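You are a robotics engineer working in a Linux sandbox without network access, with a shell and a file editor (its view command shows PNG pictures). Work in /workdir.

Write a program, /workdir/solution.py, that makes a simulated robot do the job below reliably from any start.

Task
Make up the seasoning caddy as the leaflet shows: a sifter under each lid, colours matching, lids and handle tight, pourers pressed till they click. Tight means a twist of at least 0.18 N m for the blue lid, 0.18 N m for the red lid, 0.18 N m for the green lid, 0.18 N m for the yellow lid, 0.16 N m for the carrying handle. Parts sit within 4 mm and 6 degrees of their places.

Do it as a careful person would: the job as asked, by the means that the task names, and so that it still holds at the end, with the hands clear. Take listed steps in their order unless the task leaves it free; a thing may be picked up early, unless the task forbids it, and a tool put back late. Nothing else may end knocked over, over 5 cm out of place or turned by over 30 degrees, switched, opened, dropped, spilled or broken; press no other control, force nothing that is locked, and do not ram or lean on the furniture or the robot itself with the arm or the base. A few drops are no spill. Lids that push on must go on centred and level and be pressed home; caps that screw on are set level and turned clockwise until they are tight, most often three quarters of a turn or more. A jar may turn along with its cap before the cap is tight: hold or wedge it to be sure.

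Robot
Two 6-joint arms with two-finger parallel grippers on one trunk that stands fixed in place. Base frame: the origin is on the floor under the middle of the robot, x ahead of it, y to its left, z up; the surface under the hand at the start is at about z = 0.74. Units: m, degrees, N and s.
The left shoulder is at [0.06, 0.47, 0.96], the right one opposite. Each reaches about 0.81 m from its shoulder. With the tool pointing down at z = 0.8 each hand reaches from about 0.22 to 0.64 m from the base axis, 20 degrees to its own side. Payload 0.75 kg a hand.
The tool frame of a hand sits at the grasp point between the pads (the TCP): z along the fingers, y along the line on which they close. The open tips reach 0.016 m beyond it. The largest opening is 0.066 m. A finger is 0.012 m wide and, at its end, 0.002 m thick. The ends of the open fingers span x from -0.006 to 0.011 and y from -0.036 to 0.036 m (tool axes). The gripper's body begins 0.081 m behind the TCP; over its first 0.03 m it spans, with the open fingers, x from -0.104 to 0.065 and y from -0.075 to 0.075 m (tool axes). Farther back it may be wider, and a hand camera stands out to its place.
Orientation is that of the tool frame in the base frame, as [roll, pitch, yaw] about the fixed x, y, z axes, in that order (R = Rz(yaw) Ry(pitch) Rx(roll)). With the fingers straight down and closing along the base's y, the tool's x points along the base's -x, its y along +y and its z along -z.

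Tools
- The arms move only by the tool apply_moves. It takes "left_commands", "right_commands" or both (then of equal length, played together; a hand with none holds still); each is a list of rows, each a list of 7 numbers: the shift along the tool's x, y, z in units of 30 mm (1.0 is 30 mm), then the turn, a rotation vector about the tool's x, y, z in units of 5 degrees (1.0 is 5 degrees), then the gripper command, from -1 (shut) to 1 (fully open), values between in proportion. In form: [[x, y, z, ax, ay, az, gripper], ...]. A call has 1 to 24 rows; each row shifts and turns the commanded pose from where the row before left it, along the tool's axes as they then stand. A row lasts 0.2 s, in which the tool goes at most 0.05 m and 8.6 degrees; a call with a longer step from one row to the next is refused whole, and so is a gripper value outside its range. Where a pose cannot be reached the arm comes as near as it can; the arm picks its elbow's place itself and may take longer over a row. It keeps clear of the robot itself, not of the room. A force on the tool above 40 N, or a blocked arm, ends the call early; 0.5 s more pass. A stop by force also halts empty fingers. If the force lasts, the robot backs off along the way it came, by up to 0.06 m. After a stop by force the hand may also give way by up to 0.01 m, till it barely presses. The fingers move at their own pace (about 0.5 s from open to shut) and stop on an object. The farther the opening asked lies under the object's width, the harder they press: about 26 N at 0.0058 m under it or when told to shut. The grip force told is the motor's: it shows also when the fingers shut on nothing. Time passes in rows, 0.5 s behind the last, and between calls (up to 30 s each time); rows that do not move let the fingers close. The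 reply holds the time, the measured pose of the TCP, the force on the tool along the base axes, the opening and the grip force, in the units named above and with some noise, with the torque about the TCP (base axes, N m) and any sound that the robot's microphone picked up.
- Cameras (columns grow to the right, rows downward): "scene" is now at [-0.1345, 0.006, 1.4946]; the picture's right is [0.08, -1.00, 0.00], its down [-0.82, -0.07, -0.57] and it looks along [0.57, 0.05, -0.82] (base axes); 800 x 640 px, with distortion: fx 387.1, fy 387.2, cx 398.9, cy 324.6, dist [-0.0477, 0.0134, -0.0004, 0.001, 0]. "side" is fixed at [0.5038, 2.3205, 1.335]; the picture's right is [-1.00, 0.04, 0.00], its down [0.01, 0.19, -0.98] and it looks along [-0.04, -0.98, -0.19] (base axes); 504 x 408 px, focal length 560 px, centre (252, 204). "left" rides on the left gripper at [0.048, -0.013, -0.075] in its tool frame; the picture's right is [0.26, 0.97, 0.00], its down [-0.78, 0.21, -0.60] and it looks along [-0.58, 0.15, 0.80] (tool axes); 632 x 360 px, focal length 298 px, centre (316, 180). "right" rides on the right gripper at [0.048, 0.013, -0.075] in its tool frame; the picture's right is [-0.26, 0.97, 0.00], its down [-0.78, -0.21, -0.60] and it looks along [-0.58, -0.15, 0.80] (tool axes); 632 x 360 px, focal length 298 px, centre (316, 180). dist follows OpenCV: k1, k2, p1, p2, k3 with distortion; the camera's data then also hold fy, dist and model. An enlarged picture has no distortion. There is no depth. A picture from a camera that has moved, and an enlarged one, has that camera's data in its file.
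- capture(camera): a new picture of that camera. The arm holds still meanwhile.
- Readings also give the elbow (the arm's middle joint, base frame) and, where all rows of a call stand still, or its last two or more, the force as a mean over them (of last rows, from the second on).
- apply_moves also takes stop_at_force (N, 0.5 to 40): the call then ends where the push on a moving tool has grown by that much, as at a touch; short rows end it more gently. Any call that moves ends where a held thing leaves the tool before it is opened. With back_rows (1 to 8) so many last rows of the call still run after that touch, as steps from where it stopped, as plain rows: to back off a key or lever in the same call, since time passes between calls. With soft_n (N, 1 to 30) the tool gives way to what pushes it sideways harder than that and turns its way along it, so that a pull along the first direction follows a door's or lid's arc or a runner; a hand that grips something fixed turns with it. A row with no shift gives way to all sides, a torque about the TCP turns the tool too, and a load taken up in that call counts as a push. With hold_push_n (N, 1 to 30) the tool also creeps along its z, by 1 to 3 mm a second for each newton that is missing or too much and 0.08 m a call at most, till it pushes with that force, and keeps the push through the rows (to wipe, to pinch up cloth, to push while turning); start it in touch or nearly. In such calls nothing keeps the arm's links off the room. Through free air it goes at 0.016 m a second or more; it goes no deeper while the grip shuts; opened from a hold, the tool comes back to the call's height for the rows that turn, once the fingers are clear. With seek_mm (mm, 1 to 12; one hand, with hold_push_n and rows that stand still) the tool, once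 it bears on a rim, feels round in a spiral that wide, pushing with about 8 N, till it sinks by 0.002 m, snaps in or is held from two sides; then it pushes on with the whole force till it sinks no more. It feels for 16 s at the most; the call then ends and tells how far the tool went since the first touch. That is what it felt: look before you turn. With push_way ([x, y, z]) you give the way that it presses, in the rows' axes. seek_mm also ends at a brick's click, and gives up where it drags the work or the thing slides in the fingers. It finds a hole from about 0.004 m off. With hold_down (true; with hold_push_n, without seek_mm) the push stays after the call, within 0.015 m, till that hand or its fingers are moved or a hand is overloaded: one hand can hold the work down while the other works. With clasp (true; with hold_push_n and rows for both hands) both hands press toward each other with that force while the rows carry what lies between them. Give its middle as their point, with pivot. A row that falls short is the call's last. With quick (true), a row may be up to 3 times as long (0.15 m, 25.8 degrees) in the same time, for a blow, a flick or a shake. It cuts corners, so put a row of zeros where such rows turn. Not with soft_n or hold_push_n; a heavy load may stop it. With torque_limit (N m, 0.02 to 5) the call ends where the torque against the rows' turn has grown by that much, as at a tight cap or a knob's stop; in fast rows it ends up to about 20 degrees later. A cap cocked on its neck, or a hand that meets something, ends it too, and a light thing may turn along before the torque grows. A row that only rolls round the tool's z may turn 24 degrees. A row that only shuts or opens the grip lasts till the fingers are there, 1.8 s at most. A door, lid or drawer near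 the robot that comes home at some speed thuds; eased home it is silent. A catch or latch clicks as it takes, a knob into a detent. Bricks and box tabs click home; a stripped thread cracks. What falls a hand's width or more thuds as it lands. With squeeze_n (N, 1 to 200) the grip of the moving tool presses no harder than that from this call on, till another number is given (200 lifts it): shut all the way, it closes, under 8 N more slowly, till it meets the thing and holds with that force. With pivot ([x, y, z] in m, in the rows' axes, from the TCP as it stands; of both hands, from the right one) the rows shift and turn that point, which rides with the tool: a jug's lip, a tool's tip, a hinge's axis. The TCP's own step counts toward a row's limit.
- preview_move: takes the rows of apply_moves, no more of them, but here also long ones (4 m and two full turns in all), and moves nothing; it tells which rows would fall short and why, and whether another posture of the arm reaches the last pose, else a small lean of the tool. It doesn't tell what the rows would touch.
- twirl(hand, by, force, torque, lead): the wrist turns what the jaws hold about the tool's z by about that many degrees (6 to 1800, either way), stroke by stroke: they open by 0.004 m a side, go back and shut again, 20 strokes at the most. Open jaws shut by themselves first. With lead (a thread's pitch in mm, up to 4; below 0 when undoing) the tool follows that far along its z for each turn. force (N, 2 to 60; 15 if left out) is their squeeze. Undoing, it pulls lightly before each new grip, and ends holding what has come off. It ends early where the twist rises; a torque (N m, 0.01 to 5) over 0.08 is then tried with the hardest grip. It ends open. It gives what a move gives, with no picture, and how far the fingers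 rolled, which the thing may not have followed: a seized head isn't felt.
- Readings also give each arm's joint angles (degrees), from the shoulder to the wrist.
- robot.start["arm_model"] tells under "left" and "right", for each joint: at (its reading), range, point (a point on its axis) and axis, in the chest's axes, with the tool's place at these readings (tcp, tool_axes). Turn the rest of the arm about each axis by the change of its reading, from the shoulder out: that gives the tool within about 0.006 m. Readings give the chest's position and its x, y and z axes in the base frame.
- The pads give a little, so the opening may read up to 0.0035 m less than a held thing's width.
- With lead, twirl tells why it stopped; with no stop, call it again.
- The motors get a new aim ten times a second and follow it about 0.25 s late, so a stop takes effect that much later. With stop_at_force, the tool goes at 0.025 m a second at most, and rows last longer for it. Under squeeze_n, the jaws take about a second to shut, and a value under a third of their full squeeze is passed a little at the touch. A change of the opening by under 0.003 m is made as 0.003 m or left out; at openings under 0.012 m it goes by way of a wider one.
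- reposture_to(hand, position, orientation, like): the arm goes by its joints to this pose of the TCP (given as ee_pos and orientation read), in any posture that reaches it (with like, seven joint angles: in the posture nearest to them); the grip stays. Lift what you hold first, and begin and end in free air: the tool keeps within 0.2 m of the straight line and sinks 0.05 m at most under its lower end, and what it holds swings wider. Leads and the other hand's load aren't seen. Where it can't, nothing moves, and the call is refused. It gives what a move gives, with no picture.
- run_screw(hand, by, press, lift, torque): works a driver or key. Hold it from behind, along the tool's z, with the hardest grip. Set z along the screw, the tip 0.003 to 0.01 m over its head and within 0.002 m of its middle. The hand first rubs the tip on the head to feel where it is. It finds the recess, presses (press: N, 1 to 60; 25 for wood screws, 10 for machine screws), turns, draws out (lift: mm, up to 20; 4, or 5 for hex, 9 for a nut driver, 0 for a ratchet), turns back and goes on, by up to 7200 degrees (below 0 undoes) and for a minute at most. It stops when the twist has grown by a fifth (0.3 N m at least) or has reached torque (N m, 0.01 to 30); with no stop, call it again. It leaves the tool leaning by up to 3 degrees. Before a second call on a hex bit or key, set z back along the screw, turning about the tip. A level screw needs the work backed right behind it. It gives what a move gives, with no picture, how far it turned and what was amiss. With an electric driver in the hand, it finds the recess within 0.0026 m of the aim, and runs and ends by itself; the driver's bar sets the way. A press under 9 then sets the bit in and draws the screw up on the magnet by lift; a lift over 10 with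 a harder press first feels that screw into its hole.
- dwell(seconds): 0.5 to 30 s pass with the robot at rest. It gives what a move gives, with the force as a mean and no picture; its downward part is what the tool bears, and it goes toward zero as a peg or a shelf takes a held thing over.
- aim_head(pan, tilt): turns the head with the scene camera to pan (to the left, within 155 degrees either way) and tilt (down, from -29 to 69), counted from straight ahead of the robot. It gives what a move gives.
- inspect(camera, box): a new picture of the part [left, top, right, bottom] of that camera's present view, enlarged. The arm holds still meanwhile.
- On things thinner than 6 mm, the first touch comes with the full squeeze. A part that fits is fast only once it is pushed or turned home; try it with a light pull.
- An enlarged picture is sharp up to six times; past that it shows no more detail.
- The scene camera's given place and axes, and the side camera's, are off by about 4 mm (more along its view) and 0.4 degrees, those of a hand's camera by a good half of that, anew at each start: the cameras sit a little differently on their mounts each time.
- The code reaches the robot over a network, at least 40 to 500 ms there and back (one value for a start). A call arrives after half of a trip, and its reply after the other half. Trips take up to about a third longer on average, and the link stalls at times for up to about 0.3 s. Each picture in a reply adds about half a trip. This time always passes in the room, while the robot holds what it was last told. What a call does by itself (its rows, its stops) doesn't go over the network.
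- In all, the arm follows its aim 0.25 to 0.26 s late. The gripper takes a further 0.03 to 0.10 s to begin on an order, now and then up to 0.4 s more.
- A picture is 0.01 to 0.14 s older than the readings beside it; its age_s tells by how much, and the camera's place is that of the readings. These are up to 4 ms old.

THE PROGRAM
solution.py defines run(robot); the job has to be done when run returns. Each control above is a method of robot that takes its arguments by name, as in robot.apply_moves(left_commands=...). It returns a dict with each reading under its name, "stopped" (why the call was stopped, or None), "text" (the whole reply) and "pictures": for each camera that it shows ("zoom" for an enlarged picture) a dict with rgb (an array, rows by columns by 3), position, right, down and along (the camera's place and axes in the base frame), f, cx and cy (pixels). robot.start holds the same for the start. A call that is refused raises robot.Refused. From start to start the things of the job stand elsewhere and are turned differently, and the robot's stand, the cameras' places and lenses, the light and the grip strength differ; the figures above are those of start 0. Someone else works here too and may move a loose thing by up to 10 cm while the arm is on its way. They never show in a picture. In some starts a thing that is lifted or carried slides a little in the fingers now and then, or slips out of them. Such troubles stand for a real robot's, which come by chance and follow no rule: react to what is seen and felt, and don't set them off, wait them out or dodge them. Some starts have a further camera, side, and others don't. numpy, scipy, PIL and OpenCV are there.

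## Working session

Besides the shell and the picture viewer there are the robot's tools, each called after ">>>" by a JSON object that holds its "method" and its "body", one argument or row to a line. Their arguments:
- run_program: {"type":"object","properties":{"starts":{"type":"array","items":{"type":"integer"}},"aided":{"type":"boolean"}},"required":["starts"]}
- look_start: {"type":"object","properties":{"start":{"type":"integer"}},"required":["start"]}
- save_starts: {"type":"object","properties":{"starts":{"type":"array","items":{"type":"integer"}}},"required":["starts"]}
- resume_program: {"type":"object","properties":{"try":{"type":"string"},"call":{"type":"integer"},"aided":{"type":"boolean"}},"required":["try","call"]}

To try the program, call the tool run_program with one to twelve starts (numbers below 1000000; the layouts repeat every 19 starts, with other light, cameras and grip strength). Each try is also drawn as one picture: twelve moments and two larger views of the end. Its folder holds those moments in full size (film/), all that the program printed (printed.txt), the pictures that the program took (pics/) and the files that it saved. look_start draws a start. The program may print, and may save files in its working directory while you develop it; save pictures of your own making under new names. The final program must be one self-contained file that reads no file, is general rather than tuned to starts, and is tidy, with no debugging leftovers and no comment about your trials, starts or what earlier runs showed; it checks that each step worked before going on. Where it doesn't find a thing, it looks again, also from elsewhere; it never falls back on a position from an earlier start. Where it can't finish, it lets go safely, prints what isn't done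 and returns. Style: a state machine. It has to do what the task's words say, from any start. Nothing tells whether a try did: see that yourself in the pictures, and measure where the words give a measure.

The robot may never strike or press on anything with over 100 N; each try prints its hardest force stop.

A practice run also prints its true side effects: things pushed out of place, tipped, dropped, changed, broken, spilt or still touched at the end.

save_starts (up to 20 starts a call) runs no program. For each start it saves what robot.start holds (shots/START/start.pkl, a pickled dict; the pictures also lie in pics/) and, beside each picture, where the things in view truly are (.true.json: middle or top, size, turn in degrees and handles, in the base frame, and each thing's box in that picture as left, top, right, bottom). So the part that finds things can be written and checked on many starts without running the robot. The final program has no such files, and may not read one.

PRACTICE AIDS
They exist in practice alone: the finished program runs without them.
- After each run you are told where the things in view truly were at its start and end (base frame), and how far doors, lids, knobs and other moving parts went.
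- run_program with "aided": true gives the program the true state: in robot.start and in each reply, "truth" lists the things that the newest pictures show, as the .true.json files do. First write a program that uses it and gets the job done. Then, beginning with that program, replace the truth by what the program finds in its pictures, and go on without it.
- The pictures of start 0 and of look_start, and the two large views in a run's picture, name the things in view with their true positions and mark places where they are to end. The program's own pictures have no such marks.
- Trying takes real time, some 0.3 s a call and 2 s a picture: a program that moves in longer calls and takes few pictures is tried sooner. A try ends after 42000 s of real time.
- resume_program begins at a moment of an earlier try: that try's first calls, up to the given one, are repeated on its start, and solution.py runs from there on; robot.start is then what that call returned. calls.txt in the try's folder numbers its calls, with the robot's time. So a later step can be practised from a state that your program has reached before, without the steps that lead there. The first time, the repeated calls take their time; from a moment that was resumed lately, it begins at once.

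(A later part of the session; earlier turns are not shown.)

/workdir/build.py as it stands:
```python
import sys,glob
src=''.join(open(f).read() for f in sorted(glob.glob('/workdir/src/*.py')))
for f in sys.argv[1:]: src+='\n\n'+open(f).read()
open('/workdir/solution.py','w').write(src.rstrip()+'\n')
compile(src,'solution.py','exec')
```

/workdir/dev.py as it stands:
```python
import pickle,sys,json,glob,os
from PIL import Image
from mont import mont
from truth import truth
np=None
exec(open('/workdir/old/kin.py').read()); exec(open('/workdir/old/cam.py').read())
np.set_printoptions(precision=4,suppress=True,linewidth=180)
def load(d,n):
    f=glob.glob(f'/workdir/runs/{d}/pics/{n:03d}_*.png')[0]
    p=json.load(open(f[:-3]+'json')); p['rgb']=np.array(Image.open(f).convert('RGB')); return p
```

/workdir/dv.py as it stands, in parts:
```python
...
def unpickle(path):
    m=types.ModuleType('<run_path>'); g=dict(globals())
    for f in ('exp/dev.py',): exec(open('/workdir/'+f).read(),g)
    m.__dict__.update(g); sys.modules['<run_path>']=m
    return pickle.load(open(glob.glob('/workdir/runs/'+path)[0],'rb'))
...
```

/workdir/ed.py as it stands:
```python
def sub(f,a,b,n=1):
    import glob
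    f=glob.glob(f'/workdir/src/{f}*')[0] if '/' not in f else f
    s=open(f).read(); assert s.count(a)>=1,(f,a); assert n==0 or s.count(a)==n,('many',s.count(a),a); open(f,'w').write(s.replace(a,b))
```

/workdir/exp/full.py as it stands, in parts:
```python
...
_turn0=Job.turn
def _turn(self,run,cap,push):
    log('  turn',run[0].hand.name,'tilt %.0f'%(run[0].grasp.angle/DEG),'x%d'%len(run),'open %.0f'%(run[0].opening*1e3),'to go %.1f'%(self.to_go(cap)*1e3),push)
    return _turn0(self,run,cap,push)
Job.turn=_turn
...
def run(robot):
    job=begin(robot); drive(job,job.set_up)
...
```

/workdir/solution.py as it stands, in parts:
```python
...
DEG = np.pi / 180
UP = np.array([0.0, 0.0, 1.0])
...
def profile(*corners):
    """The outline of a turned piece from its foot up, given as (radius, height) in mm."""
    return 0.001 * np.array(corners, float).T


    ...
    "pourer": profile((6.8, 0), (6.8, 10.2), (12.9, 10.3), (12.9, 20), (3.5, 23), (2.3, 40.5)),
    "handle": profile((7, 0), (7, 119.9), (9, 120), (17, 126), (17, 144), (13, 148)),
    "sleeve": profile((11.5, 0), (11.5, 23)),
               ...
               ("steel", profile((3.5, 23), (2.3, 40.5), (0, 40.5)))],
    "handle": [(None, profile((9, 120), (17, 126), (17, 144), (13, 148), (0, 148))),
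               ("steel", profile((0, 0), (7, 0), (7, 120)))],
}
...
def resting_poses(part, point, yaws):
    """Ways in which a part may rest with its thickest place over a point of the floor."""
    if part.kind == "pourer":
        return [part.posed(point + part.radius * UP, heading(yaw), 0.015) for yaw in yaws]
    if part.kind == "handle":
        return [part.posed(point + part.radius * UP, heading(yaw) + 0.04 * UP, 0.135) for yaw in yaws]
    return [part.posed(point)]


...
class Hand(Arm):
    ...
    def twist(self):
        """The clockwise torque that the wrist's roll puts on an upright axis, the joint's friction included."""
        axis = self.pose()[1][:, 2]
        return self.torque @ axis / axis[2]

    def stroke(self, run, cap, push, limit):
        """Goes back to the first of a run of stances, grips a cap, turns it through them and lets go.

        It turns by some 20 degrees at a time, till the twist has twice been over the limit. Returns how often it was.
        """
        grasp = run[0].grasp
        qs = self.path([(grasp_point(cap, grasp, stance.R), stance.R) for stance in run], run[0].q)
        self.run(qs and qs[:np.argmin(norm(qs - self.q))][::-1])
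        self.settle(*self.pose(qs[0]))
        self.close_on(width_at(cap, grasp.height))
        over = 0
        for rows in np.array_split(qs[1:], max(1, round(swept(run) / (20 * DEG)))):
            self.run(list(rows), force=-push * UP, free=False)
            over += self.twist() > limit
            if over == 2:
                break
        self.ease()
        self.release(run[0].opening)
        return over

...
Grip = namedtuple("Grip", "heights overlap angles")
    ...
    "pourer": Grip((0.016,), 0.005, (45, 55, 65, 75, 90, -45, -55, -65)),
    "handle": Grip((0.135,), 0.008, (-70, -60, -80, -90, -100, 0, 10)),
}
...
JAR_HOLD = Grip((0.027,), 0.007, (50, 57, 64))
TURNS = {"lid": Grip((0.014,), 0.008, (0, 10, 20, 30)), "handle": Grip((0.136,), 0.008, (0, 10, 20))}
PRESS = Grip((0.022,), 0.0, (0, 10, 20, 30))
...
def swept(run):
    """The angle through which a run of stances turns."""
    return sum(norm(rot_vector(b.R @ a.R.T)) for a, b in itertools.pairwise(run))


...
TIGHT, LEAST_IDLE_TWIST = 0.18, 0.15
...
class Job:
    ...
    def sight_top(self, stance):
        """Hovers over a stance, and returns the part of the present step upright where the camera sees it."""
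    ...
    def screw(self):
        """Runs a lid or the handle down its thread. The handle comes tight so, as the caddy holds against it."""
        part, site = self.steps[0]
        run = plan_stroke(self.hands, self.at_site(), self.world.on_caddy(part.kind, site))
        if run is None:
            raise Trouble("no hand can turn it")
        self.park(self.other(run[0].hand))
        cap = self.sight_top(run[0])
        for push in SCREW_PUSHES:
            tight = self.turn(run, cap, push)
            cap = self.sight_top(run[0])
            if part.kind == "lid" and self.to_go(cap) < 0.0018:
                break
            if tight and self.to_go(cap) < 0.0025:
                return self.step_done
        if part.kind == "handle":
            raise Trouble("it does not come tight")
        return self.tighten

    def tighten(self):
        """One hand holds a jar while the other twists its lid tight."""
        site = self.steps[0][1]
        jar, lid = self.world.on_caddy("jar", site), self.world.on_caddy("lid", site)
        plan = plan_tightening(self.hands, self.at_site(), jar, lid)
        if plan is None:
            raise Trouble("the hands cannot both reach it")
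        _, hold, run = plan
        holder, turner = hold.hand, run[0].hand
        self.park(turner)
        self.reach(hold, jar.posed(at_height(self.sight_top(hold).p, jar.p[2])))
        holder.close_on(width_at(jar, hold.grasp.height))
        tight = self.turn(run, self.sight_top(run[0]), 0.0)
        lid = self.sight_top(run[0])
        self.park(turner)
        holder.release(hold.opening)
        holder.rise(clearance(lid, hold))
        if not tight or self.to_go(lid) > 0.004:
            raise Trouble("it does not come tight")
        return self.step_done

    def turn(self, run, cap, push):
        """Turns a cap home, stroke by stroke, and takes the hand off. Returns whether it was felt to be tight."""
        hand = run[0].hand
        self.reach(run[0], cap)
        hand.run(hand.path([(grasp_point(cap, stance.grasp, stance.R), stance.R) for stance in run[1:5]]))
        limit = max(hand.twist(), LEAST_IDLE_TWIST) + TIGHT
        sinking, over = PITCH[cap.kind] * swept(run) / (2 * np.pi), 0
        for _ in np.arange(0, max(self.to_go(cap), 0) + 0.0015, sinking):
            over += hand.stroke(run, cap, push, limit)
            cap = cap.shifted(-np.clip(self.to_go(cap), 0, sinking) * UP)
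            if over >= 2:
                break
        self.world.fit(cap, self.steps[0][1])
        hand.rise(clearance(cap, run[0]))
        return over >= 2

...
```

```bash
cd /workdir && python3 - <<'E'
from ed import sub
sub('45','"handle": profile((7, 0), (7, 119.9), (9, 120), (17, 126), (17, 144), (13, 148)),','"handle": profile((7, 0), (7, 117.9), (9, 118), (17, 124), (17, 142), (13, 146)),')
sub('45','[(None, profile((9, 120), (17, 126), (17, 144), (13, 148), (0, 148))),\n               ("steel", profile((0, 0), (7, 0), (7, 120)))],','[(None, profile((9, 118), (17, 124), (17, 142), (13, 146), (0, 146))),\n               ("steel", profile((0, 0), (7, 0), (7, 118)))],')
sub('45','0.04 * UP, 0.135)','0.04 * UP, 0.133)')
sub('60','"handle": Grip((0.135,), 0.008, (-70','"handle": Grip((0.133,), 0.008, (-70')
sub('60','"handle": Grip((0.136,), 0.008, (0, 10, 20))','"handle": Grip((0.134,), 0.008, (0, 10, 20))')
sub('50','''        It turns by some 20 degrees at a time, till the twist has twice been over the limit. Returns how often it was.
''','''        With a limit, it turns by some 20 degrees at a time, till the twist has twice been over that.
        Returns how often it was.
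''')
sub('50','''        for rows in np.array_split(qs[1:], max(1, round(swept(run) / (20 * DEG)))):
            self.run(list(rows), force=-push * UP, free=False)
            over += self.twist() > limit
''','''        for rows in np.array_split(qs[1:], max(1, round(swept(run) / (20 * DEG))) if limit else 1):
            self.run(list(rows), force=-push * UP, free=False)
            over += bool(limit and self.twist() > limit)
''')
sub('80','''            tight = self.turn(run, cap, push)
            cap = self.sight_top(run[0])''','''            tight = self.turn(run, cap, push, feel=part.kind == "handle")
            cap = self.sight_top(run[0])''')
sub('80','''self.turn(run, self.sight_top(run[0]), 0.0)''','''self.turn(run, self.sight_top(run[0]), 0.0, feel=True)''')
sub('80','''    def turn(self, run, cap, push):
        """Turns a cap home, stroke by stroke, and takes the hand off. Returns whether it was felt to be tight."""''','''    def turn(self, run, cap, push, feel):
        """Turns a cap home, stroke by stroke, and takes the hand off. With feel, returns whether it came tight."""''')
sub('80','''        limit = max(hand.twist(), LEAST_IDLE_TWIST) + TIGHT
''','''        limit = max(hand.twist(), LEAST_IDLE_TWIST) + TIGHT if feel else None
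''')
sub('exp/dev.py','def _turn(self,run,cap,push):','def _turn(self,run,cap,push,feel):')
sub('exp/dev.py','return _turn0(self,run,cap,push)','return _turn0(self,run,cap,push,feel)')
E
cat exp/full.py; python3 build.py exp/dev.py exp/full.py; tail -12 solution.py
```

```text
VERBOSE=False
_turn0=Job.turn
def _turn(self,run,cap,push):
    log('  turn',run[0].hand.name,'tilt %.0f'%(run[0].grasp.angle/DEG),'x%d'%len(run),'open %.0f'%(run[0].opening*1e3),'to go %.1f'%(self.to_go(cap)*1e3),push)
    return _turn0(self,run,cap,push)
Job.turn=_turn
_ease0=Hand.ease
def _ease(h):
    log('    ease Fz',h.force[2],'twists',np.array(TW)); TW.clear(); _ease0(h)
Hand.ease=_ease
def run(robot):
    job=begin(robot); drive(job,job.set_up)
TW=[]; _twist0=Hand.twist
def _twist(h): TW.append(_twist0(h)); return TW[-1]
Hand.twist=_twist
    log('  turn',run[0].hand.name,'tilt %.0f'%(run[0].grasp.angle/DEG),'x%d'%len(run),'open %.0f'%(run[0].opening*1e3),'to go %.1f'%(self.to_go(cap)*1e3),push)
    return _turn0(self,run,cap,push)
Job.turn=_turn
_ease0=Hand.ease
def _ease(h):
    log('    ease Fz',h.force[2],'twists',np.array(TW)); TW.clear(); _ease0(h)
Hand.ease=_ease
def run(robot):
    job=begin(robot); drive(job,job.set_up)
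TW=[]; _twist0=Hand.twist
def _twist(h): TW.append(_twist0(h)); return TW[-1]
Hand.twist=_twist
Traceback (most recent call last):
  File "<stdin>", line 28, in <module>
  File "/workdir/ed.py", line 4, in sub
    s=open(f).read(); assert s.count(a)>=1,(f,a); assert n==0 or s.count(a)==n,('many',s.count(a),a); open(f,'w').write(s.replace(a,b))
                             ^^^^^^^^^^^^^
AssertionError: ('exp/dev.py', 'def _turn(self,run,cap,push):')
```

```bash
cd /workdir && python3 - <<'E'
from ed import sub
sub('exp/full.py','def _turn(self,run,cap,push):','def _turn(self,run,cap,push,feel):')
sub('exp/full.py','return _turn0(self,run,cap,push)','return _turn0(self,run,cap,push,feel)')
E
python3 build.py exp/dev.py exp/full.py; ls -l --time-style=full-iso runs/026*/solution.py runs/026*/log.pkl runs/027*/solution.py runs/027*/log.pkl | awk '{print $7,$9}' | sort
```

```text
20:28:34.597961812 runs/026_start19/solution.py
20:28:35.257439213 runs/026_start22/solution.py
20:28:35.551365164 runs/026_start27/solution.py
20:28:35.793817397 runs/026_start21/solution.py
20:28:50.321242428 runs/026_start19/log.pkl
20:28:50.521813327 runs/026_start21/log.pkl
20:28:50.704017372 runs/026_start22/log.pkl
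20:28:53.047549498 runs/026_start27/log.pkl
20:29:09.984212622 runs/026_start28/solution.py
20:29:15.833907786 runs/026_start25/solution.py
20:29:16.463353466 runs/026_start23/solution.py
20:29:16.573654035 runs/026_start20/solution.py
20:29:22.764521383 runs/026_start28/log.pkl
20:29:30.839587009 runs/026_start23/log.pkl
20:29:31.030181815 runs/026_start20/log.pkl
20:29:31.597815060 runs/026_start25/log.pkl
20:29:40.796725391 runs/026_start24/solution.py
20:29:45.267868609 runs/026_start26/solution.py
20:29:53.279273189 runs/026_start24/log.pkl
20:29:56.168373105 runs/026_start26/log.pkl
20:35:00.103435817 runs/027_start32/solution.py
20:35:06.929826499 runs/027_start35/solution.py
20:35:06.964435104 runs/027_start36/solution.py
20:35:07.160487414 runs/027_start33/solution.py
20:35:14.153829508 runs/027_start32/log.pkl
20:35:22.448711819 runs/027_start36/log.pkl
20:35:23.010014601 runs/027_start35/log.pkl
20:35:23.373829897 runs/027_start33/log.pkl
20:35:36.879727591 runs/027_start37/solution.py
20:35:37.951317397 runs/027_start34/solution.py
20:35:42.220067301 runs/027_start31/solution.py
20:35:43.509288153 runs/027_start30/solution.py
20:35:49.053796649 runs/027_start37/log.pkl
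20:35:50.852541095 runs/027_start34/log.pkl
20:35:54.708547683 runs/027_start31/log.pkl
20:35:58.185895000 runs/027_start30/log.pkl
20:36:05.810065514 runs/027_start29/solution.py
20:36:15.593106651 runs/027_start29/log.pkl
```

>>> {"method": "run_program", "body": {
  "starts": [38,39,42,47],
  "aided": true
}}

```text
start 38: the program ran to its end; ended at 1586 s after 824 calls; force stops 0; side effects: none; picture: runs/044_start38/film.png
truly, at the start (base frame, m): bamboo caddy middle [0.448, -0.01, 0.761], turned -170.0 degrees; salt jar middle [0.466, 0.286, 0.779], turned 54.0 degrees; sifter middle [0.468, -0.296, 0.749], turned -125.0 degrees; chilli jar middle [0.309, 0.276, 0.775], turned -66.0 degrees; sifter middle [0.37, -0.37, 0.749], turned 69.0 degrees; pepper jar middle [0.398, 0.29, 0.779], turned -90.0 degrees; sifter middle [0.372, -0.442, 0.749], turned 88.0 degrees; cumin jar middle [0.488, 0.375, 0.779], turned -90.0 degrees; sifter middle [0.328, -0.295, 0.745], turned 90.0 degrees; soy cruet middle [0.555, 0.277, 0.796], turned 126.0 degrees; vinegar cruet middle [0.561, 0.371, 0.796], turned -94.0 degrees; toothpick holder middle [0.555, 0.214, 0.774], turned -81.0 degrees; blue lid middle [0.592, -0.358, 0.755], turned -87.0 degrees; red lid middle [0.573, -0.435, 0.755], turned -90.0 degrees; green lid middle [0.488, -0.435, 0.755], turned -90.0 degrees; yellow lid middle [0.515, -0.372, 0.755], turned 86.0 degrees
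truly, at the end (base frame, m): bamboo caddy middle [0.391, 0.06, 0.761], turned -8.0 degrees; salt jar middle [0.28, 0.039, 0.787], turned 149.0 degrees; chilli jar middle [0.351, 0.029, 0.787], turned 72.0 degrees; pepper jar middle [0.422, 0.016, 0.787], turned -2.0 degrees; sifter middle [0.493, 0.006, 0.821], turned -82.0 degrees; cumin jar middle [0.493, 0.006, 0.787], turned -121.0 degrees; soy cruet middle [0.555, 0.277, 0.796], turned 126.0 degrees; vinegar cruet middle [0.561, 0.371, 0.796], turned -94.0 degrees; toothpick holder middle [0.555, 0.214, 0.774], turned -81.0 degrees; blue lid middle [0.28, 0.039, 0.818], turned 98.0 degrees; red lid middle [0.351, 0.029, 0.818], turned 145.0 degrees; green lid middle [0.422, 0.016, 0.818], turned 25.0 degrees; yellow lid middle [0.515, -0.372, 0.755], turned 86.0 degrees; black pourer middle [0.444, 0.221, 0.757], turned 77.0 degrees; orange pourer middle [0.341, 0.377, 0.754], turned 165.0 degrees; carrying handle middle [0.559, -0.247, 0.76], turned 115.0 degrees
blue jar: done
red jar: done
green jar: done
yellow jar: done
sifter on the blue jar: done
sifter on the red jar: done
sifter on the green jar: done
sifter on the yellow jar: done
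blue lid: done
red lid: it does not come tight
red lid: done
green lid: the green lid is not seen on its seat
green lid: the green lid is not seen on its seat
green lid: the green lid is not seen on its seat
green lid: it does not come tight
green lid: the green lid is not seen on its seat
green lid: the green lid is not seen on its seat
Not done: green lid, yellow lid, black cruet, orange cruet, black pourer, orange pourer, holder, handle

start 39: the program ran to its end; ended at 1795 s after 1050 calls; force stops 0; side effects: none; picture: runs/044_start39/film.png
truly, at the start (base frame, m): bamboo caddy middle [0.452, 0.16, 0.761], turned -177.0 degrees; salt jar middle [0.488, 0.305, 0.779], turned -90.0 degrees; sifter middle [0.398, -0.151, 0.749], turned -90.0 degrees; chilli jar middle [0.384, 0.466, 0.779], turned -155.0 degrees; sifter middle [0.398, -0.217, 0.749], turned -90.0 degrees; pepper jar middle [0.376, 0.38, 0.779], turned -91.0 degrees; sifter middle [0.388, -0.328, 0.749], turned 85.0 degrees; cumin jar middle [0.488, 0.475, 0.779], turned -90.0 degrees; sifter middle [0.325, -0.182, 0.745], turned -35.0 degrees; soy cruet middle [0.549, 0.37, 0.796], turned -13.0 degrees; vinegar cruet middle [0.578, 0.475, 0.796], turned -90.0 degrees; toothpick holder middle [0.561, 0.287, 0.774], turned 18.0 degrees; blue lid middle [0.488, -0.165, 0.755], turned -90.0 degrees; red lid middle [0.589, -0.337, 0.755], turned 3.0 degrees; green lid middle [0.495, -0.276, 0.755], turned 76.0 degrees; yellow lid middle [0.564, -0.25, 0.755], turned 93.0 degrees
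truly, at the end (base frame, m): bamboo caddy middle [0.394, 0.082, 0.761], turned -8.0 degrees; salt jar middle [0.282, 0.06, 0.787], turned -40.0 degrees; chilli jar middle [0.354, 0.05, 0.787], turned -72.0 degrees; pepper jar middle [0.425, 0.039, 0.787], turned -45.0 degrees; cumin jar middle [0.496, 0.029, 0.787], turned -41.0 degrees; soy cruet middle [0.291, 0.133, 0.804], turned -53.0 degrees; vinegar cruet middle [0.505, 0.105, 0.804], turned -129.0 degrees; toothpick holder middle [0.449, 0.115, 0.782], turned 9.0 degrees; blue lid middle [0.282, 0.06, 0.818], turned 24.0 degrees; red lid middle [0.354, 0.05, 0.818], turned 151.0 degrees; green lid middle [0.425, 0.039, 0.818], turned 180.0 degrees; yellow lid middle [0.496, 0.029, 0.818], turned -163.0 degrees; black pourer middle [0.291, 0.133, 0.867], turned 169.0 degrees; orange pourer middle [0.505, 0.105, 0.867], turned -144.0 degrees; carrying handle middle [0.386, 0.113, 0.841], turned -56.0 degrees
blue jar: done
red jar: done
green jar: done
yellow jar: the left camera does not see it where it was
yellow jar: done
sifter on the blue jar: done
sifter on the red jar: done
sifter on the green jar: done
sifter on the yellow jar: done
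blue lid: done
red lid: done
green lid: done
yellow lid: done
black cruet: done
orange cruet: done
black pourer: done
orange pourer: done
holder: done
handle: done
The caddy is made up.

start 42: the program ran to its end; ended at 1540 s after 876 calls; force stops 0; side effects: none; picture: runs/044_start42/film.png
truly, at the start (base frame, m): bamboo caddy middle [0.447, 0.159, 0.761], turned -161.0 degrees; salt jar middle [0.47, 0.352, 0.779], turned -64.0 degrees; sifter middle [0.398, -0.101, 0.749], turned -90.0 degrees; chilli jar middle [0.398, 0.525, 0.779], turned -90.0 degrees; sifter middle [0.398, -0.167, 0.749], turned -90.0 degrees; pepper jar middle [0.413, 0.453, 0.779], turned -60.0 degrees; sifter middle [0.327, -0.303, 0.745], turned -53.0 degrees; cumin jar middle [0.324, 0.474, 0.775], turned -115.0 degrees; sifter middle [0.398, -0.299, 0.749], turned -90.0 degrees; soy cruet middle [0.562, 0.449, 0.796], turned 101.0 degrees; vinegar cruet middle [0.666, 0.524, 0.792], turned 48.0 degrees; toothpick holder middle [0.553, 0.372, 0.774], turned -30.0 degrees; blue lid middle [0.488, -0.115, 0.755], turned -90.0 degrees; red lid middle [0.595, -0.196, 0.755], turned 49.0 degrees; green lid middle [0.488, -0.285, 0.755], turned -90.0 degrees; yellow lid middle [0.468, -0.212, 0.755], turned 28.0 degrees
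truly, at the end (base frame, m): bamboo caddy middle [0.394, 0.083, 0.761], turned -7.0 degrees; salt jar middle [0.283, 0.058, 0.787], turned 50.0 degrees; sifter middle [0.354, 0.051, 0.821], turned 61.0 degrees; chilli jar middle [0.354, 0.051, 0.787], turned 16.0 degrees; sifter middle [0.282, 0.057, 0.821], turned 49.0 degrees; pepper jar middle [0.426, 0.042, 0.787], turned 69.0 degrees; sifter middle [0.496, 0.034, 0.821], turned 6.0 degrees; cumin jar middle [0.496, 0.034, 0.787], turned -125.0 degrees; sifter middle [0.426, 0.042, 0.821], turned 29.0 degrees; soy cruet middle [0.562, 0.449, 0.796], turned 100.0 degrees; vinegar cruet middle [0.666, 0.524, 0.792], turned 48.0 degrees; toothpick holder middle [0.553, 0.372, 0.774], turned -31.0 degrees; blue lid middle [0.283, 0.058, 0.818], turned 55.0 degrees; red lid middle [0.354, 0.051, 0.818], turned -127.0 degrees; green lid middle [0.426, 0.042, 0.818], turned 165.0 degrees; yellow lid middle [0.468, -0.212, 0.755], turned 28.0 degrees
blue jar: the left camera does not see it where it was
blue jar: the left camera does not see it where it was
blue jar: done
red jar: done
green jar: the green jar is not made out in the left hand
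green jar: the green jar is not made out in the left hand
green jar: done
yellow jar: done
sifter on the blue jar: done
sifter on the red jar: the right camera does not make out the caddy
sifter on the red jar: done
sifter on the green jar: done
sifter on the yellow jar: done
blue lid: done
red lid: it does not come tight
red lid: done
green lid: the right camera does not see it where it was
green lid: the right camera does not see it where it was
green lid: the green lid is not made out in the right hand
green lid: the green lid is not seen on its seat
green lid: the green lid is not seen on its seat
green lid: the green lid is not seen on its seat
Not done: green lid, yellow lid, black cruet, orange cruet, black pourer, orange pourer, holder, handle

start 47: the program ran to its end; ended at 519 s after 327 calls; force stops 0; side effects: none; picture: runs/044_start47/film.png
truly, at the start (base frame, m): bamboo caddy middle [0.508, -0.018, 0.761], turned 170.0 degrees; salt jar middle [0.499, 0.193, 0.779], turned 25.0 degrees; sifter middle [0.42, -0.454, 0.749], turned -119.0 degrees; chilli jar middle [0.522, 0.391, 0.779], turned -170.0 degrees; sifter middle [0.444, -0.258, 0.749], turned -105.0 degrees; pepper jar middle [0.369, 0.409, 0.775], turned 174.0 degrees; sifter middle [0.42, -0.376, 0.749], turned 101.0 degrees; cumin jar middle [0.516, 0.309, 0.779], turned 140.0 degrees; sifter middle [0.599, -0.36, 0.749], turned -86.0 degrees; soy cruet middle [0.641, 0.298, 0.796], turned -33.0 degrees; vinegar cruet middle [0.628, 0.375, 0.796], turned -90.0 degrees; toothpick holder middle [0.642, 0.223, 0.774], turned -162.0 degrees; blue lid middle [0.538, -0.265, 0.755], turned -90.0 degrees; red lid middle [0.623, -0.435, 0.755], turned -90.0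 degrees; green lid middle [0.538, -0.435, 0.755], turned -90.0 degrees; yellow lid middle [0.538, -0.35, 0.755], turned -90.0 degrees
truly, at the end (base frame, m): bamboo caddy middle [0.421, 0.067, 0.761], turned 0.0 degrees; salt jar middle [0.312, 0.03, 0.787], turned -5.0 degrees; sifter middle [0.42, -0.454, 0.749], turned -119.0 degrees; chilli jar middle [0.385, 0.028, 0.787], turned 150.0 degrees; sifter middle [0.312, 0.03, 0.821], turned -36.0 degrees; pepper jar middle [0.457, 0.028, 0.787], turned 134.0 degrees; sifter middle [0.385, 0.028, 0.821], turned 124.0 degrees; cumin jar middle [0.529, 0.028, 0.787], turned 130.0 degrees; sifter middle [0.457, 0.028, 0.821], turned -136.0 degrees; soy cruet middle [0.641, 0.298, 0.796], turned -33.0 degrees; vinegar cruet middle [0.628, 0.375, 0.796], turned -90.0 degrees; toothpick holder middle [0.642, 0.223, 0.774], turned -162.0 degrees; blue lid middle [0.538, -0.265, 0.755], turned -90.0 degrees; red lid middle [0.623, -0.435, 0.755], turned -90.0 degrees; green lid middle [0.538, -0.435, 0.755], turned -90.0 degrees; yellow lid middle [0.538, -0.35, 0.755], turned -90.0 degrees
blue jar: done
red jar: done
green jar: done
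yellow jar: done
sifter on the blue jar: done
sifter on the red jar: the right hand cannot reach
sifter on the red jar: done
sifter on the green jar: done
sifter on the yellow jar: no hand can bring it
sifter on the yellow jar: no hand can bring it
sifter on the yellow jar: no hand can bring it
sifter on the yellow jar: no hand can bring it
sifter on the yellow jar: no hand can bring it
sifter on the yellow jar: no hand can bring it
Not done: sifter on the yellow jar, blue lid, red lid, green lid, yellow lid, black cruet, orange cruet, black pourer, orange pourer, holder, handle
```

```bash
cd /workdir
cat > lg.sh <<'E'
#!/bin/bash
# lg.sh RUN FROM TO : dev log between calls
awk -v a=${2:-0} -v b=${3:-99999} '{n=substr($1,2)+0} n>=a && n<=b' runs/$1*/dev.log | grep -v 'move ' | cut -c1-${4:-170}
E
chmod +x lg.sh; for r in 38 39 42 47; do echo == $r; grep TROUBLE runs/044_start$r/dev.log | cut -c1-120; ls -l --time-style=full-iso runs/044_start$r/{solution.py,dev.log} | awk '{print $7}' | tr '\n' ' '; done; cat vs.py
```

```text
== 38
[482 894s] TROUBLE tighten red lid it does not come tight
[649 1238s] TROUBLE tighten green lid the green lid is not seen on its seat
[685 1317s] TROUBLE tighten green lid the green lid is not seen on its seat
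[720 1397s] TROUBLE tighten green lid the green lid is not seen on its seat
[792 1529s] TROUBLE tighten green lid it does not come tight
[805 1552s] TROUBLE screw green lid the green lid is not seen on its seat
[817 1573s] TROUBLE screw green lid the green lid is not seen on its seat
01:44:32.376767452 01:15:26.718988161 == 39
[145 240s] TROUBLE fetch yellow jar the left camera does not see it where it was
01:49:18.914624349 01:15:25.211657343 == 42
[69 137s] TROUBLE fetch blue jar the left camera does not see it where it was
[80 153s] TROUBLE fetch blue jar the left camera does not see it where it was
[146 249s] TROUBLE place green jar the green jar is not made out in the left hand
[168 282s] TROUBLE place green jar the green jar is not made out in the left hand
[309 468s] TROUBLE place sifter on the red jar the right camera does not make out the caddy
[640 1085s] TROUBLE tighten red lid it does not come tight
[717 1236s] TROUBLE fetch green lid the right camera does not see it where it was
[729 1255s] TROUBLE fetch green lid the right camera does not see it where it was
[748 1285s] TROUBLE place green lid the green lid is not made out in the right hand
[791 1358s] TROUBLE screw green lid the green lid is not seen on its seat
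[855 1503s] TROUBLE screw green lid the green lid is not seen on its seat
[868 1526s] TROUBLE screw green lid the green lid is not seen on its seat
01:43:22.460889814 01:15:26.333007025 == 47
[241 404s] TROUBLE place sifter on the red jar the right hand cannot reach
[305 500s] TROUBLE relay sifter on the yellow jar no hand can bring it
[309 504s] TROUBLE relay sifter on the yellow jar no hand can bring it
[313 507s] TROUBLE relay sifter on the yellow jar no hand can bring it
[317 510s] TROUBLE relay sifter on the yellow jar no hand can bring it
[321 513s] TROUBLE relay sifter on the yellow jar no hand can bring it
[325 516s] TROUBLE relay sifter on the yellow jar no hand can bring it
01:22:32.158556578 01:15:26.320085356 # sheet of debug views: python3 vs.py RUNDIR [filter...]
import sys,glob,numpy as np
from PIL import Image
fs=[f for f in sorted(glob.glob(f'/workdir/runs/{sys.argv[1]}*/v_*.jpg')) if len(sys.argv)<3 or any(k in f.split('/')[-1] for k in sys.argv[2:])]
ims=[np.array(Image.open(f).resize((632,360))) for f in fs[:12]]; print(len(fs))
cols=3 if len(ims)>4 else 2
ims+=[ims[0]*0]*(-len(ims)%cols)
Image.fromarray(np.vstack([np.hstack(ims[k:k+cols]) for k in range(0,len(ims),cols)])).save('/workdir/tmp/a.png')
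```

```bash
cd /workdir && ./lg.sh 044_start38 330 830
```

```text
[332 601s]   seated blue lid [-0.11  0.25 -1.03] [ 0.28 -0.54] plain 0.99 TRUE-est [7.8 2.  0.8] tilt 0/1
[340 615s]   seated blue lid [-0.63  1.89  0.76] [-0.17 -0.09] plain 0.96 TRUE-est [8.6 1.2 0.1] tilt 0/0
[340 615s]   turn left tilt 30 x5 open 63 to go 1.0 0.0
[350 627s]     ease Fz 1.4 twists [0.09 0.77]
[357 635s]     ease Fz 1.3 twists [0.6]
[362 640s]   seated blue lid [0.44 1.17 0.6 ] [-0.11  0.31] plain 0.94 TRUE-est [9.5 0.8 0.8] tilt 1/0
[372 661s]   caddy scene True [-0.11 -0.07 -0.22] [381.68  58.1  352.03]
[372 661s] checkpoint fetch red lid
[374 667s]   refind red lid [ 0.11  0.36 -0.58] turn 0 plain 0.94 TRUE-est [8.6 1.5 0.5] tilt 0/0
[380 674s] checkpoint place red lid
[382 680s]   load red lid shift [-1.94  0.08  0.14] axis [ 0.23 -0.17  0.  ] clar 0.83 w 45.8 TRUE-est [8.1 2.1 0.7] tilt 1/1 
[384 681s]   load red lid shift [-0.02  0.06 -0.06] axis [ 0.28 -0.01  0.  ] clar 0.81 w 45.8 TRUE-est [ 7.9  2.3 -0. ] tilt 1/1 
[390 687s]   seated red lid [ 0.48 -0.36  0.73] [-0.1   0.29] plain 0.92 TRUE-est [ 8.2  2.2 -0. ] tilt 0/0
[390 687s] checkpoint screw red lid
[396 706s]   seated red lid [0.08 0.04 0.83] [-0.15  0.05] plain 0.92 TRUE-est [ 7.9  2.4 -0.1] tilt 0/0
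[396 706s]   turn left tilt 0 x45 open 63 to go 7.2 9.0
[406 726s]     ease Fz 7.6 twists []
[415 752s]     ease Fz 4.8 twists []
[426 780s]     ease Fz 6.2 twists []
[435 805s]     ease Fz 9.8 twists []
[442 824s]   seated red lid [-1.22  0.01  1.49] [-0.28  0.16] plain 0.89 TRUE-est [ 7.3  2.1 -0.4] tilt 0/0
[442 824s] checkpoint tighten red lid
[448 844s]   seated red lid [-0.02  1.13 -1.03] [ 0.05 -0.46] plain 0.90 TRUE-est [7.6 1.2 0.6] tilt 0/0
[457 860s]   seated red lid [0.68 0.3  2.29] [0.27 0.47] plain 0.99 TRUE-est [8.9 0.8 0.4] tilt 0/1
[457 860s]   turn left tilt 40 x5 open 58 to go 2.7 0.0
[466 871s]     ease Fz 3.4 twists [0.16 1.16]
[472 878s]     ease Fz 0.5 twists [0.76]
[477 883s]   seated red lid [1.1  2.66 3.81] [0.08 2.37] plain 0.97 TRUE-est [ 8.7  0.7 -0.1] tilt 3/2
[482 894s] TROUBLE tighten red lid it does not come tight
[482 894s] checkpoint recover red lid
[483 895s]     ease Fz -6.5 twists []
[492 908s]   caddy scene True [0.11 0.43 0.18] [381.98  58.2  352.  ]
[492 908s] checkpoint screw red lid
[495 918s]   seated red lid [-0.1  -5.14 -4.78] [-0.32  0.38] plain 0.93 TRUE-est [ 8.2  2.4 -0.3] tilt 0/0
[495 918s]   turn left tilt 0 x46 open 63 to go 1.4 9.0
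[505 938s]     ease Fz 8.6 twists []
[513 963s]     ease Fz 8.5 twists []
[520 982s]   seated red lid [-1.63  0.55  1.48] [-0.19  0.18] plain 0.94 TRUE-est [ 8.1  2.2 -0.4] tilt 0/0
[520 982s] checkpoint tighten red lid
[526 1003s]   seated red lid [-0.28  1.08 -1.15] [ 0.01 -0.32] plain 0.90 TRUE-est [8.5 0.9 0.8] tilt 0/0
[534 1017s]   seated red lid [-0.01  0.28  1.27] [-0.08  0.53] plain 1.00 TRUE-est [8.5 1.5 0.5] tilt 0/1
[534 1017s]   turn left tilt 40 x5 open 58 to go 1.6 0.0
[544 1029s]     ease Fz 2.5 twists [0.21 1.04]
[551 1037s]     ease Fz 0.4 twists [0.53]
[556 1043s]   seated red lid [1.54 0.6  1.23] [0.18 0.49] plain 0.98 TRUE-est [9.  0.8 0.6] tilt 0/1
[566 1063s]   caddy scene True [-0.33  0.49  0.14] [381.94  58.52 351.91]
[566 1063s] checkpoint fetch green lid
[568 1069s]   refind green lid [ 0.57  0.05 -0.43] turn 0 plain 0.61 TRUE-est [8.2 1.8 0.1] tilt 0/0
[574 1076s] checkpoint place green lid
[576 1081s]   load green lid shift [-1.17 -0.01  1.76] axis [-0.22  0.09  0.04] clar 0.47 w 45.8 TRUE-est [8.3 1.3 1.4] tilt 0/0 
[578 1082s]   load green lid shift [-0.09  0.06  0.05] axis [-0.24 -0.24  0.05] clar 0.49 w 45.8 TRUE-est [8.  1.2 1.7] tilt 0/0 
[585 1089s]   seated green lid [ 0.18 -0.09  0.29] [ 0.26 -0.13] plain 0.60 TRUE-est [9.4 2.5 0.4] tilt 0/0
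[585 1089s] checkpoint screw green lid
[591 1107s]   seated green lid [-0.05  0.07  0.32] [-0.24  0.27] plain 0.62 TRUE-est [8.6 2.1 0.4] tilt 0/0
[591 1107s]   turn left tilt 10 x25 open 63 to go 6.7 9.0
[603 1125s]     ease Fz 15.4 twists []
[610 1141s]     ease Fz 15.8 twists []
[616 1156s]     ease Fz 15.3 twists []
[624 1173s]     ease Fz 16.8 twists []
[631 1189s]     ease Fz 15.5 twists []
[637 1205s]     ease Fz 17.1 twists []
[643 1218s]   seated green lid [0.57 0.4  0.73] [-0.05  0.19] plain 0.62 TRUE-est [8.  1.8 0.4] tilt 0/0
[643 1218s] checkpoint tighten green lid
[649 1238s]   seated green lid the green lid is not seen on its seat
[649 1238s] TROUBLE tighten green lid the green lid is not seen on its seat
[649 1238s] checkpoint recover green lid
[650 1239s]     ease Fz 2.1 twists []
[659 1251s]   caddy scene True [-0.63  0.06 -0.01] [381.93  58.5  351.91]
[659 1251s] checkpoint screw green lid
[662 1260s]   seated green lid [ 0.27 -0.01  0.39] [-0.11 -0.15] plain 0.83 TRUE-est [ 7.7  1.9 -0. ] tilt 0/0
[662 1260s]   turn left tilt 0 x45 open 63 to go 1.1 9.0
[672 1280s]     ease Fz 8.7 twists []
[679 1298s]   seated green lid [-0.47  0.49  0.88] [-0.06 -0.14] plain 0.88 TRUE-est [8.5 1.3 0.2] tilt 0/0
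[679 1298s] checkpoint tighten green lid
[685 1317s]   seated green lid the green lid is not seen on its seat
[685 1317s] TROUBLE tighten green lid the green lid is not seen on its seat
[685 1317s] checkpoint recover green lid
[686 1318s]     ease Fz 3.2 twists []
[695 1331s]   caddy scene True [-0.26  0.09 -0.09] [381.94  58.52 351.91]
[695 1331s] checkpoint screw green lid
[698 1340s]   seated green lid [-0.07 -0.02  0.08] [-0.02 -0.19] plain 0.78 TRUE-est [8.4 1.4 0.1] tilt 0/0
[698 1340s]   turn left tilt 0 x45 open 63 to go 1.0 9.0
[707 1358s]     ease Fz 10.9 twists []
[714 1377s]   seated green lid [-1.25  0.34  1.05] [-0.04 -0.11] plain 0.85 TRUE-est [7.6 2.1 0. ] tilt 0/0
[714 1377s] checkpoint tighten green lid
[720 1397s]   seated green lid the green lid is not seen on its seat
[720 1397s] TROUBLE tighten green lid the green lid is not seen on its seat
[720 1397s] checkpoint recover green lid
[721 1398s]     ease Fz 3.1 twists []
[730 1410s]   caddy scene True [-0.55  0.12 -0.11] [381.95  58.51 351.9 ]
[730 1410s] checkpoint screw green lid
[733 1419s]   seated green lid [ 0.01 -0.07  0.13] [-0.08 -0.11] plain 0.75 TRUE-est [ 7.7  2.  -0.1] tilt 0/0
[733 1419s]   turn left tilt 0 x45 open 63 to go 1.2 9.0
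[745 1441s]     ease Fz 6.2 twists []
[752 1460s]   seated green lid [ 0.3  -1.89  0.84] [-0.07 -0.13] plain 0.76 TRUE-est [8.6 2.  0.3] tilt 0/0
[752 1460s] checkpoint tighten green lid
[758 1480s]   seated green lid [-1.31  0.73 -0.47] [ 0.25 -0.17] plain 0.43 TRUE-est [9.9 1.3 0.7] tilt 0/0
[766 1494s]   seated green lid [1.7  0.29 2.09] [-0.23  0.81] plain 0.72 TRUE-est [8.2 0.8 0.6] tilt 0/1
[766 1494s]   turn left tilt 40 x5 open 58 to go 2.5 0.0
[775 1505s]     ease Fz 3.0 twists [0.22 0.85]
[782 1513s]     ease Fz 1.4 twists [0.67]
[787 1518s]   seated green lid [0.51 3.34 5.54] [-0.11  2.61] plain 0.67 TRUE-est [8.7 1.  0.4] tilt 3/3
[792 1529s] TROUBLE tighten green lid it does not come tight
[792 1529s] checkpoint recover green lid
[793 1530s]     ease Fz -6.4 twists []
[802 1543s]   caddy scene True [-0.03  0.24 -0.  ] [382.14  58.76 351.99]
[802 1543s] checkpoint screw green lid
[805 1552s]   seated green lid the green lid is not seen on its seat
[805 1552s] TROUBLE screw green lid the green lid is not seen on its seat
[805 1552s] checkpoint recover green lid
[806 1553s]     ease Fz -1.6 twists []
[814 1564s]   caddy scene True [-0.58  0.   -0.11] [382.14  58.75 351.99]
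[814 1564s] checkpoint screw green lid
[817 1573s]   seated green lid the green lid is not seen on its seat
[817 1573s] TROUBLE screw green lid the green lid is not seen on its seat
[817 1573s] checkpoint recover green lid
[818 1574s]     ease Fz -0.4 twists []
```

```bash
cd /workdir && python3 vs.py 044_start38 0477 0649 0662 0758 0787 0805 0576 0568 0585
```

```text
9
```

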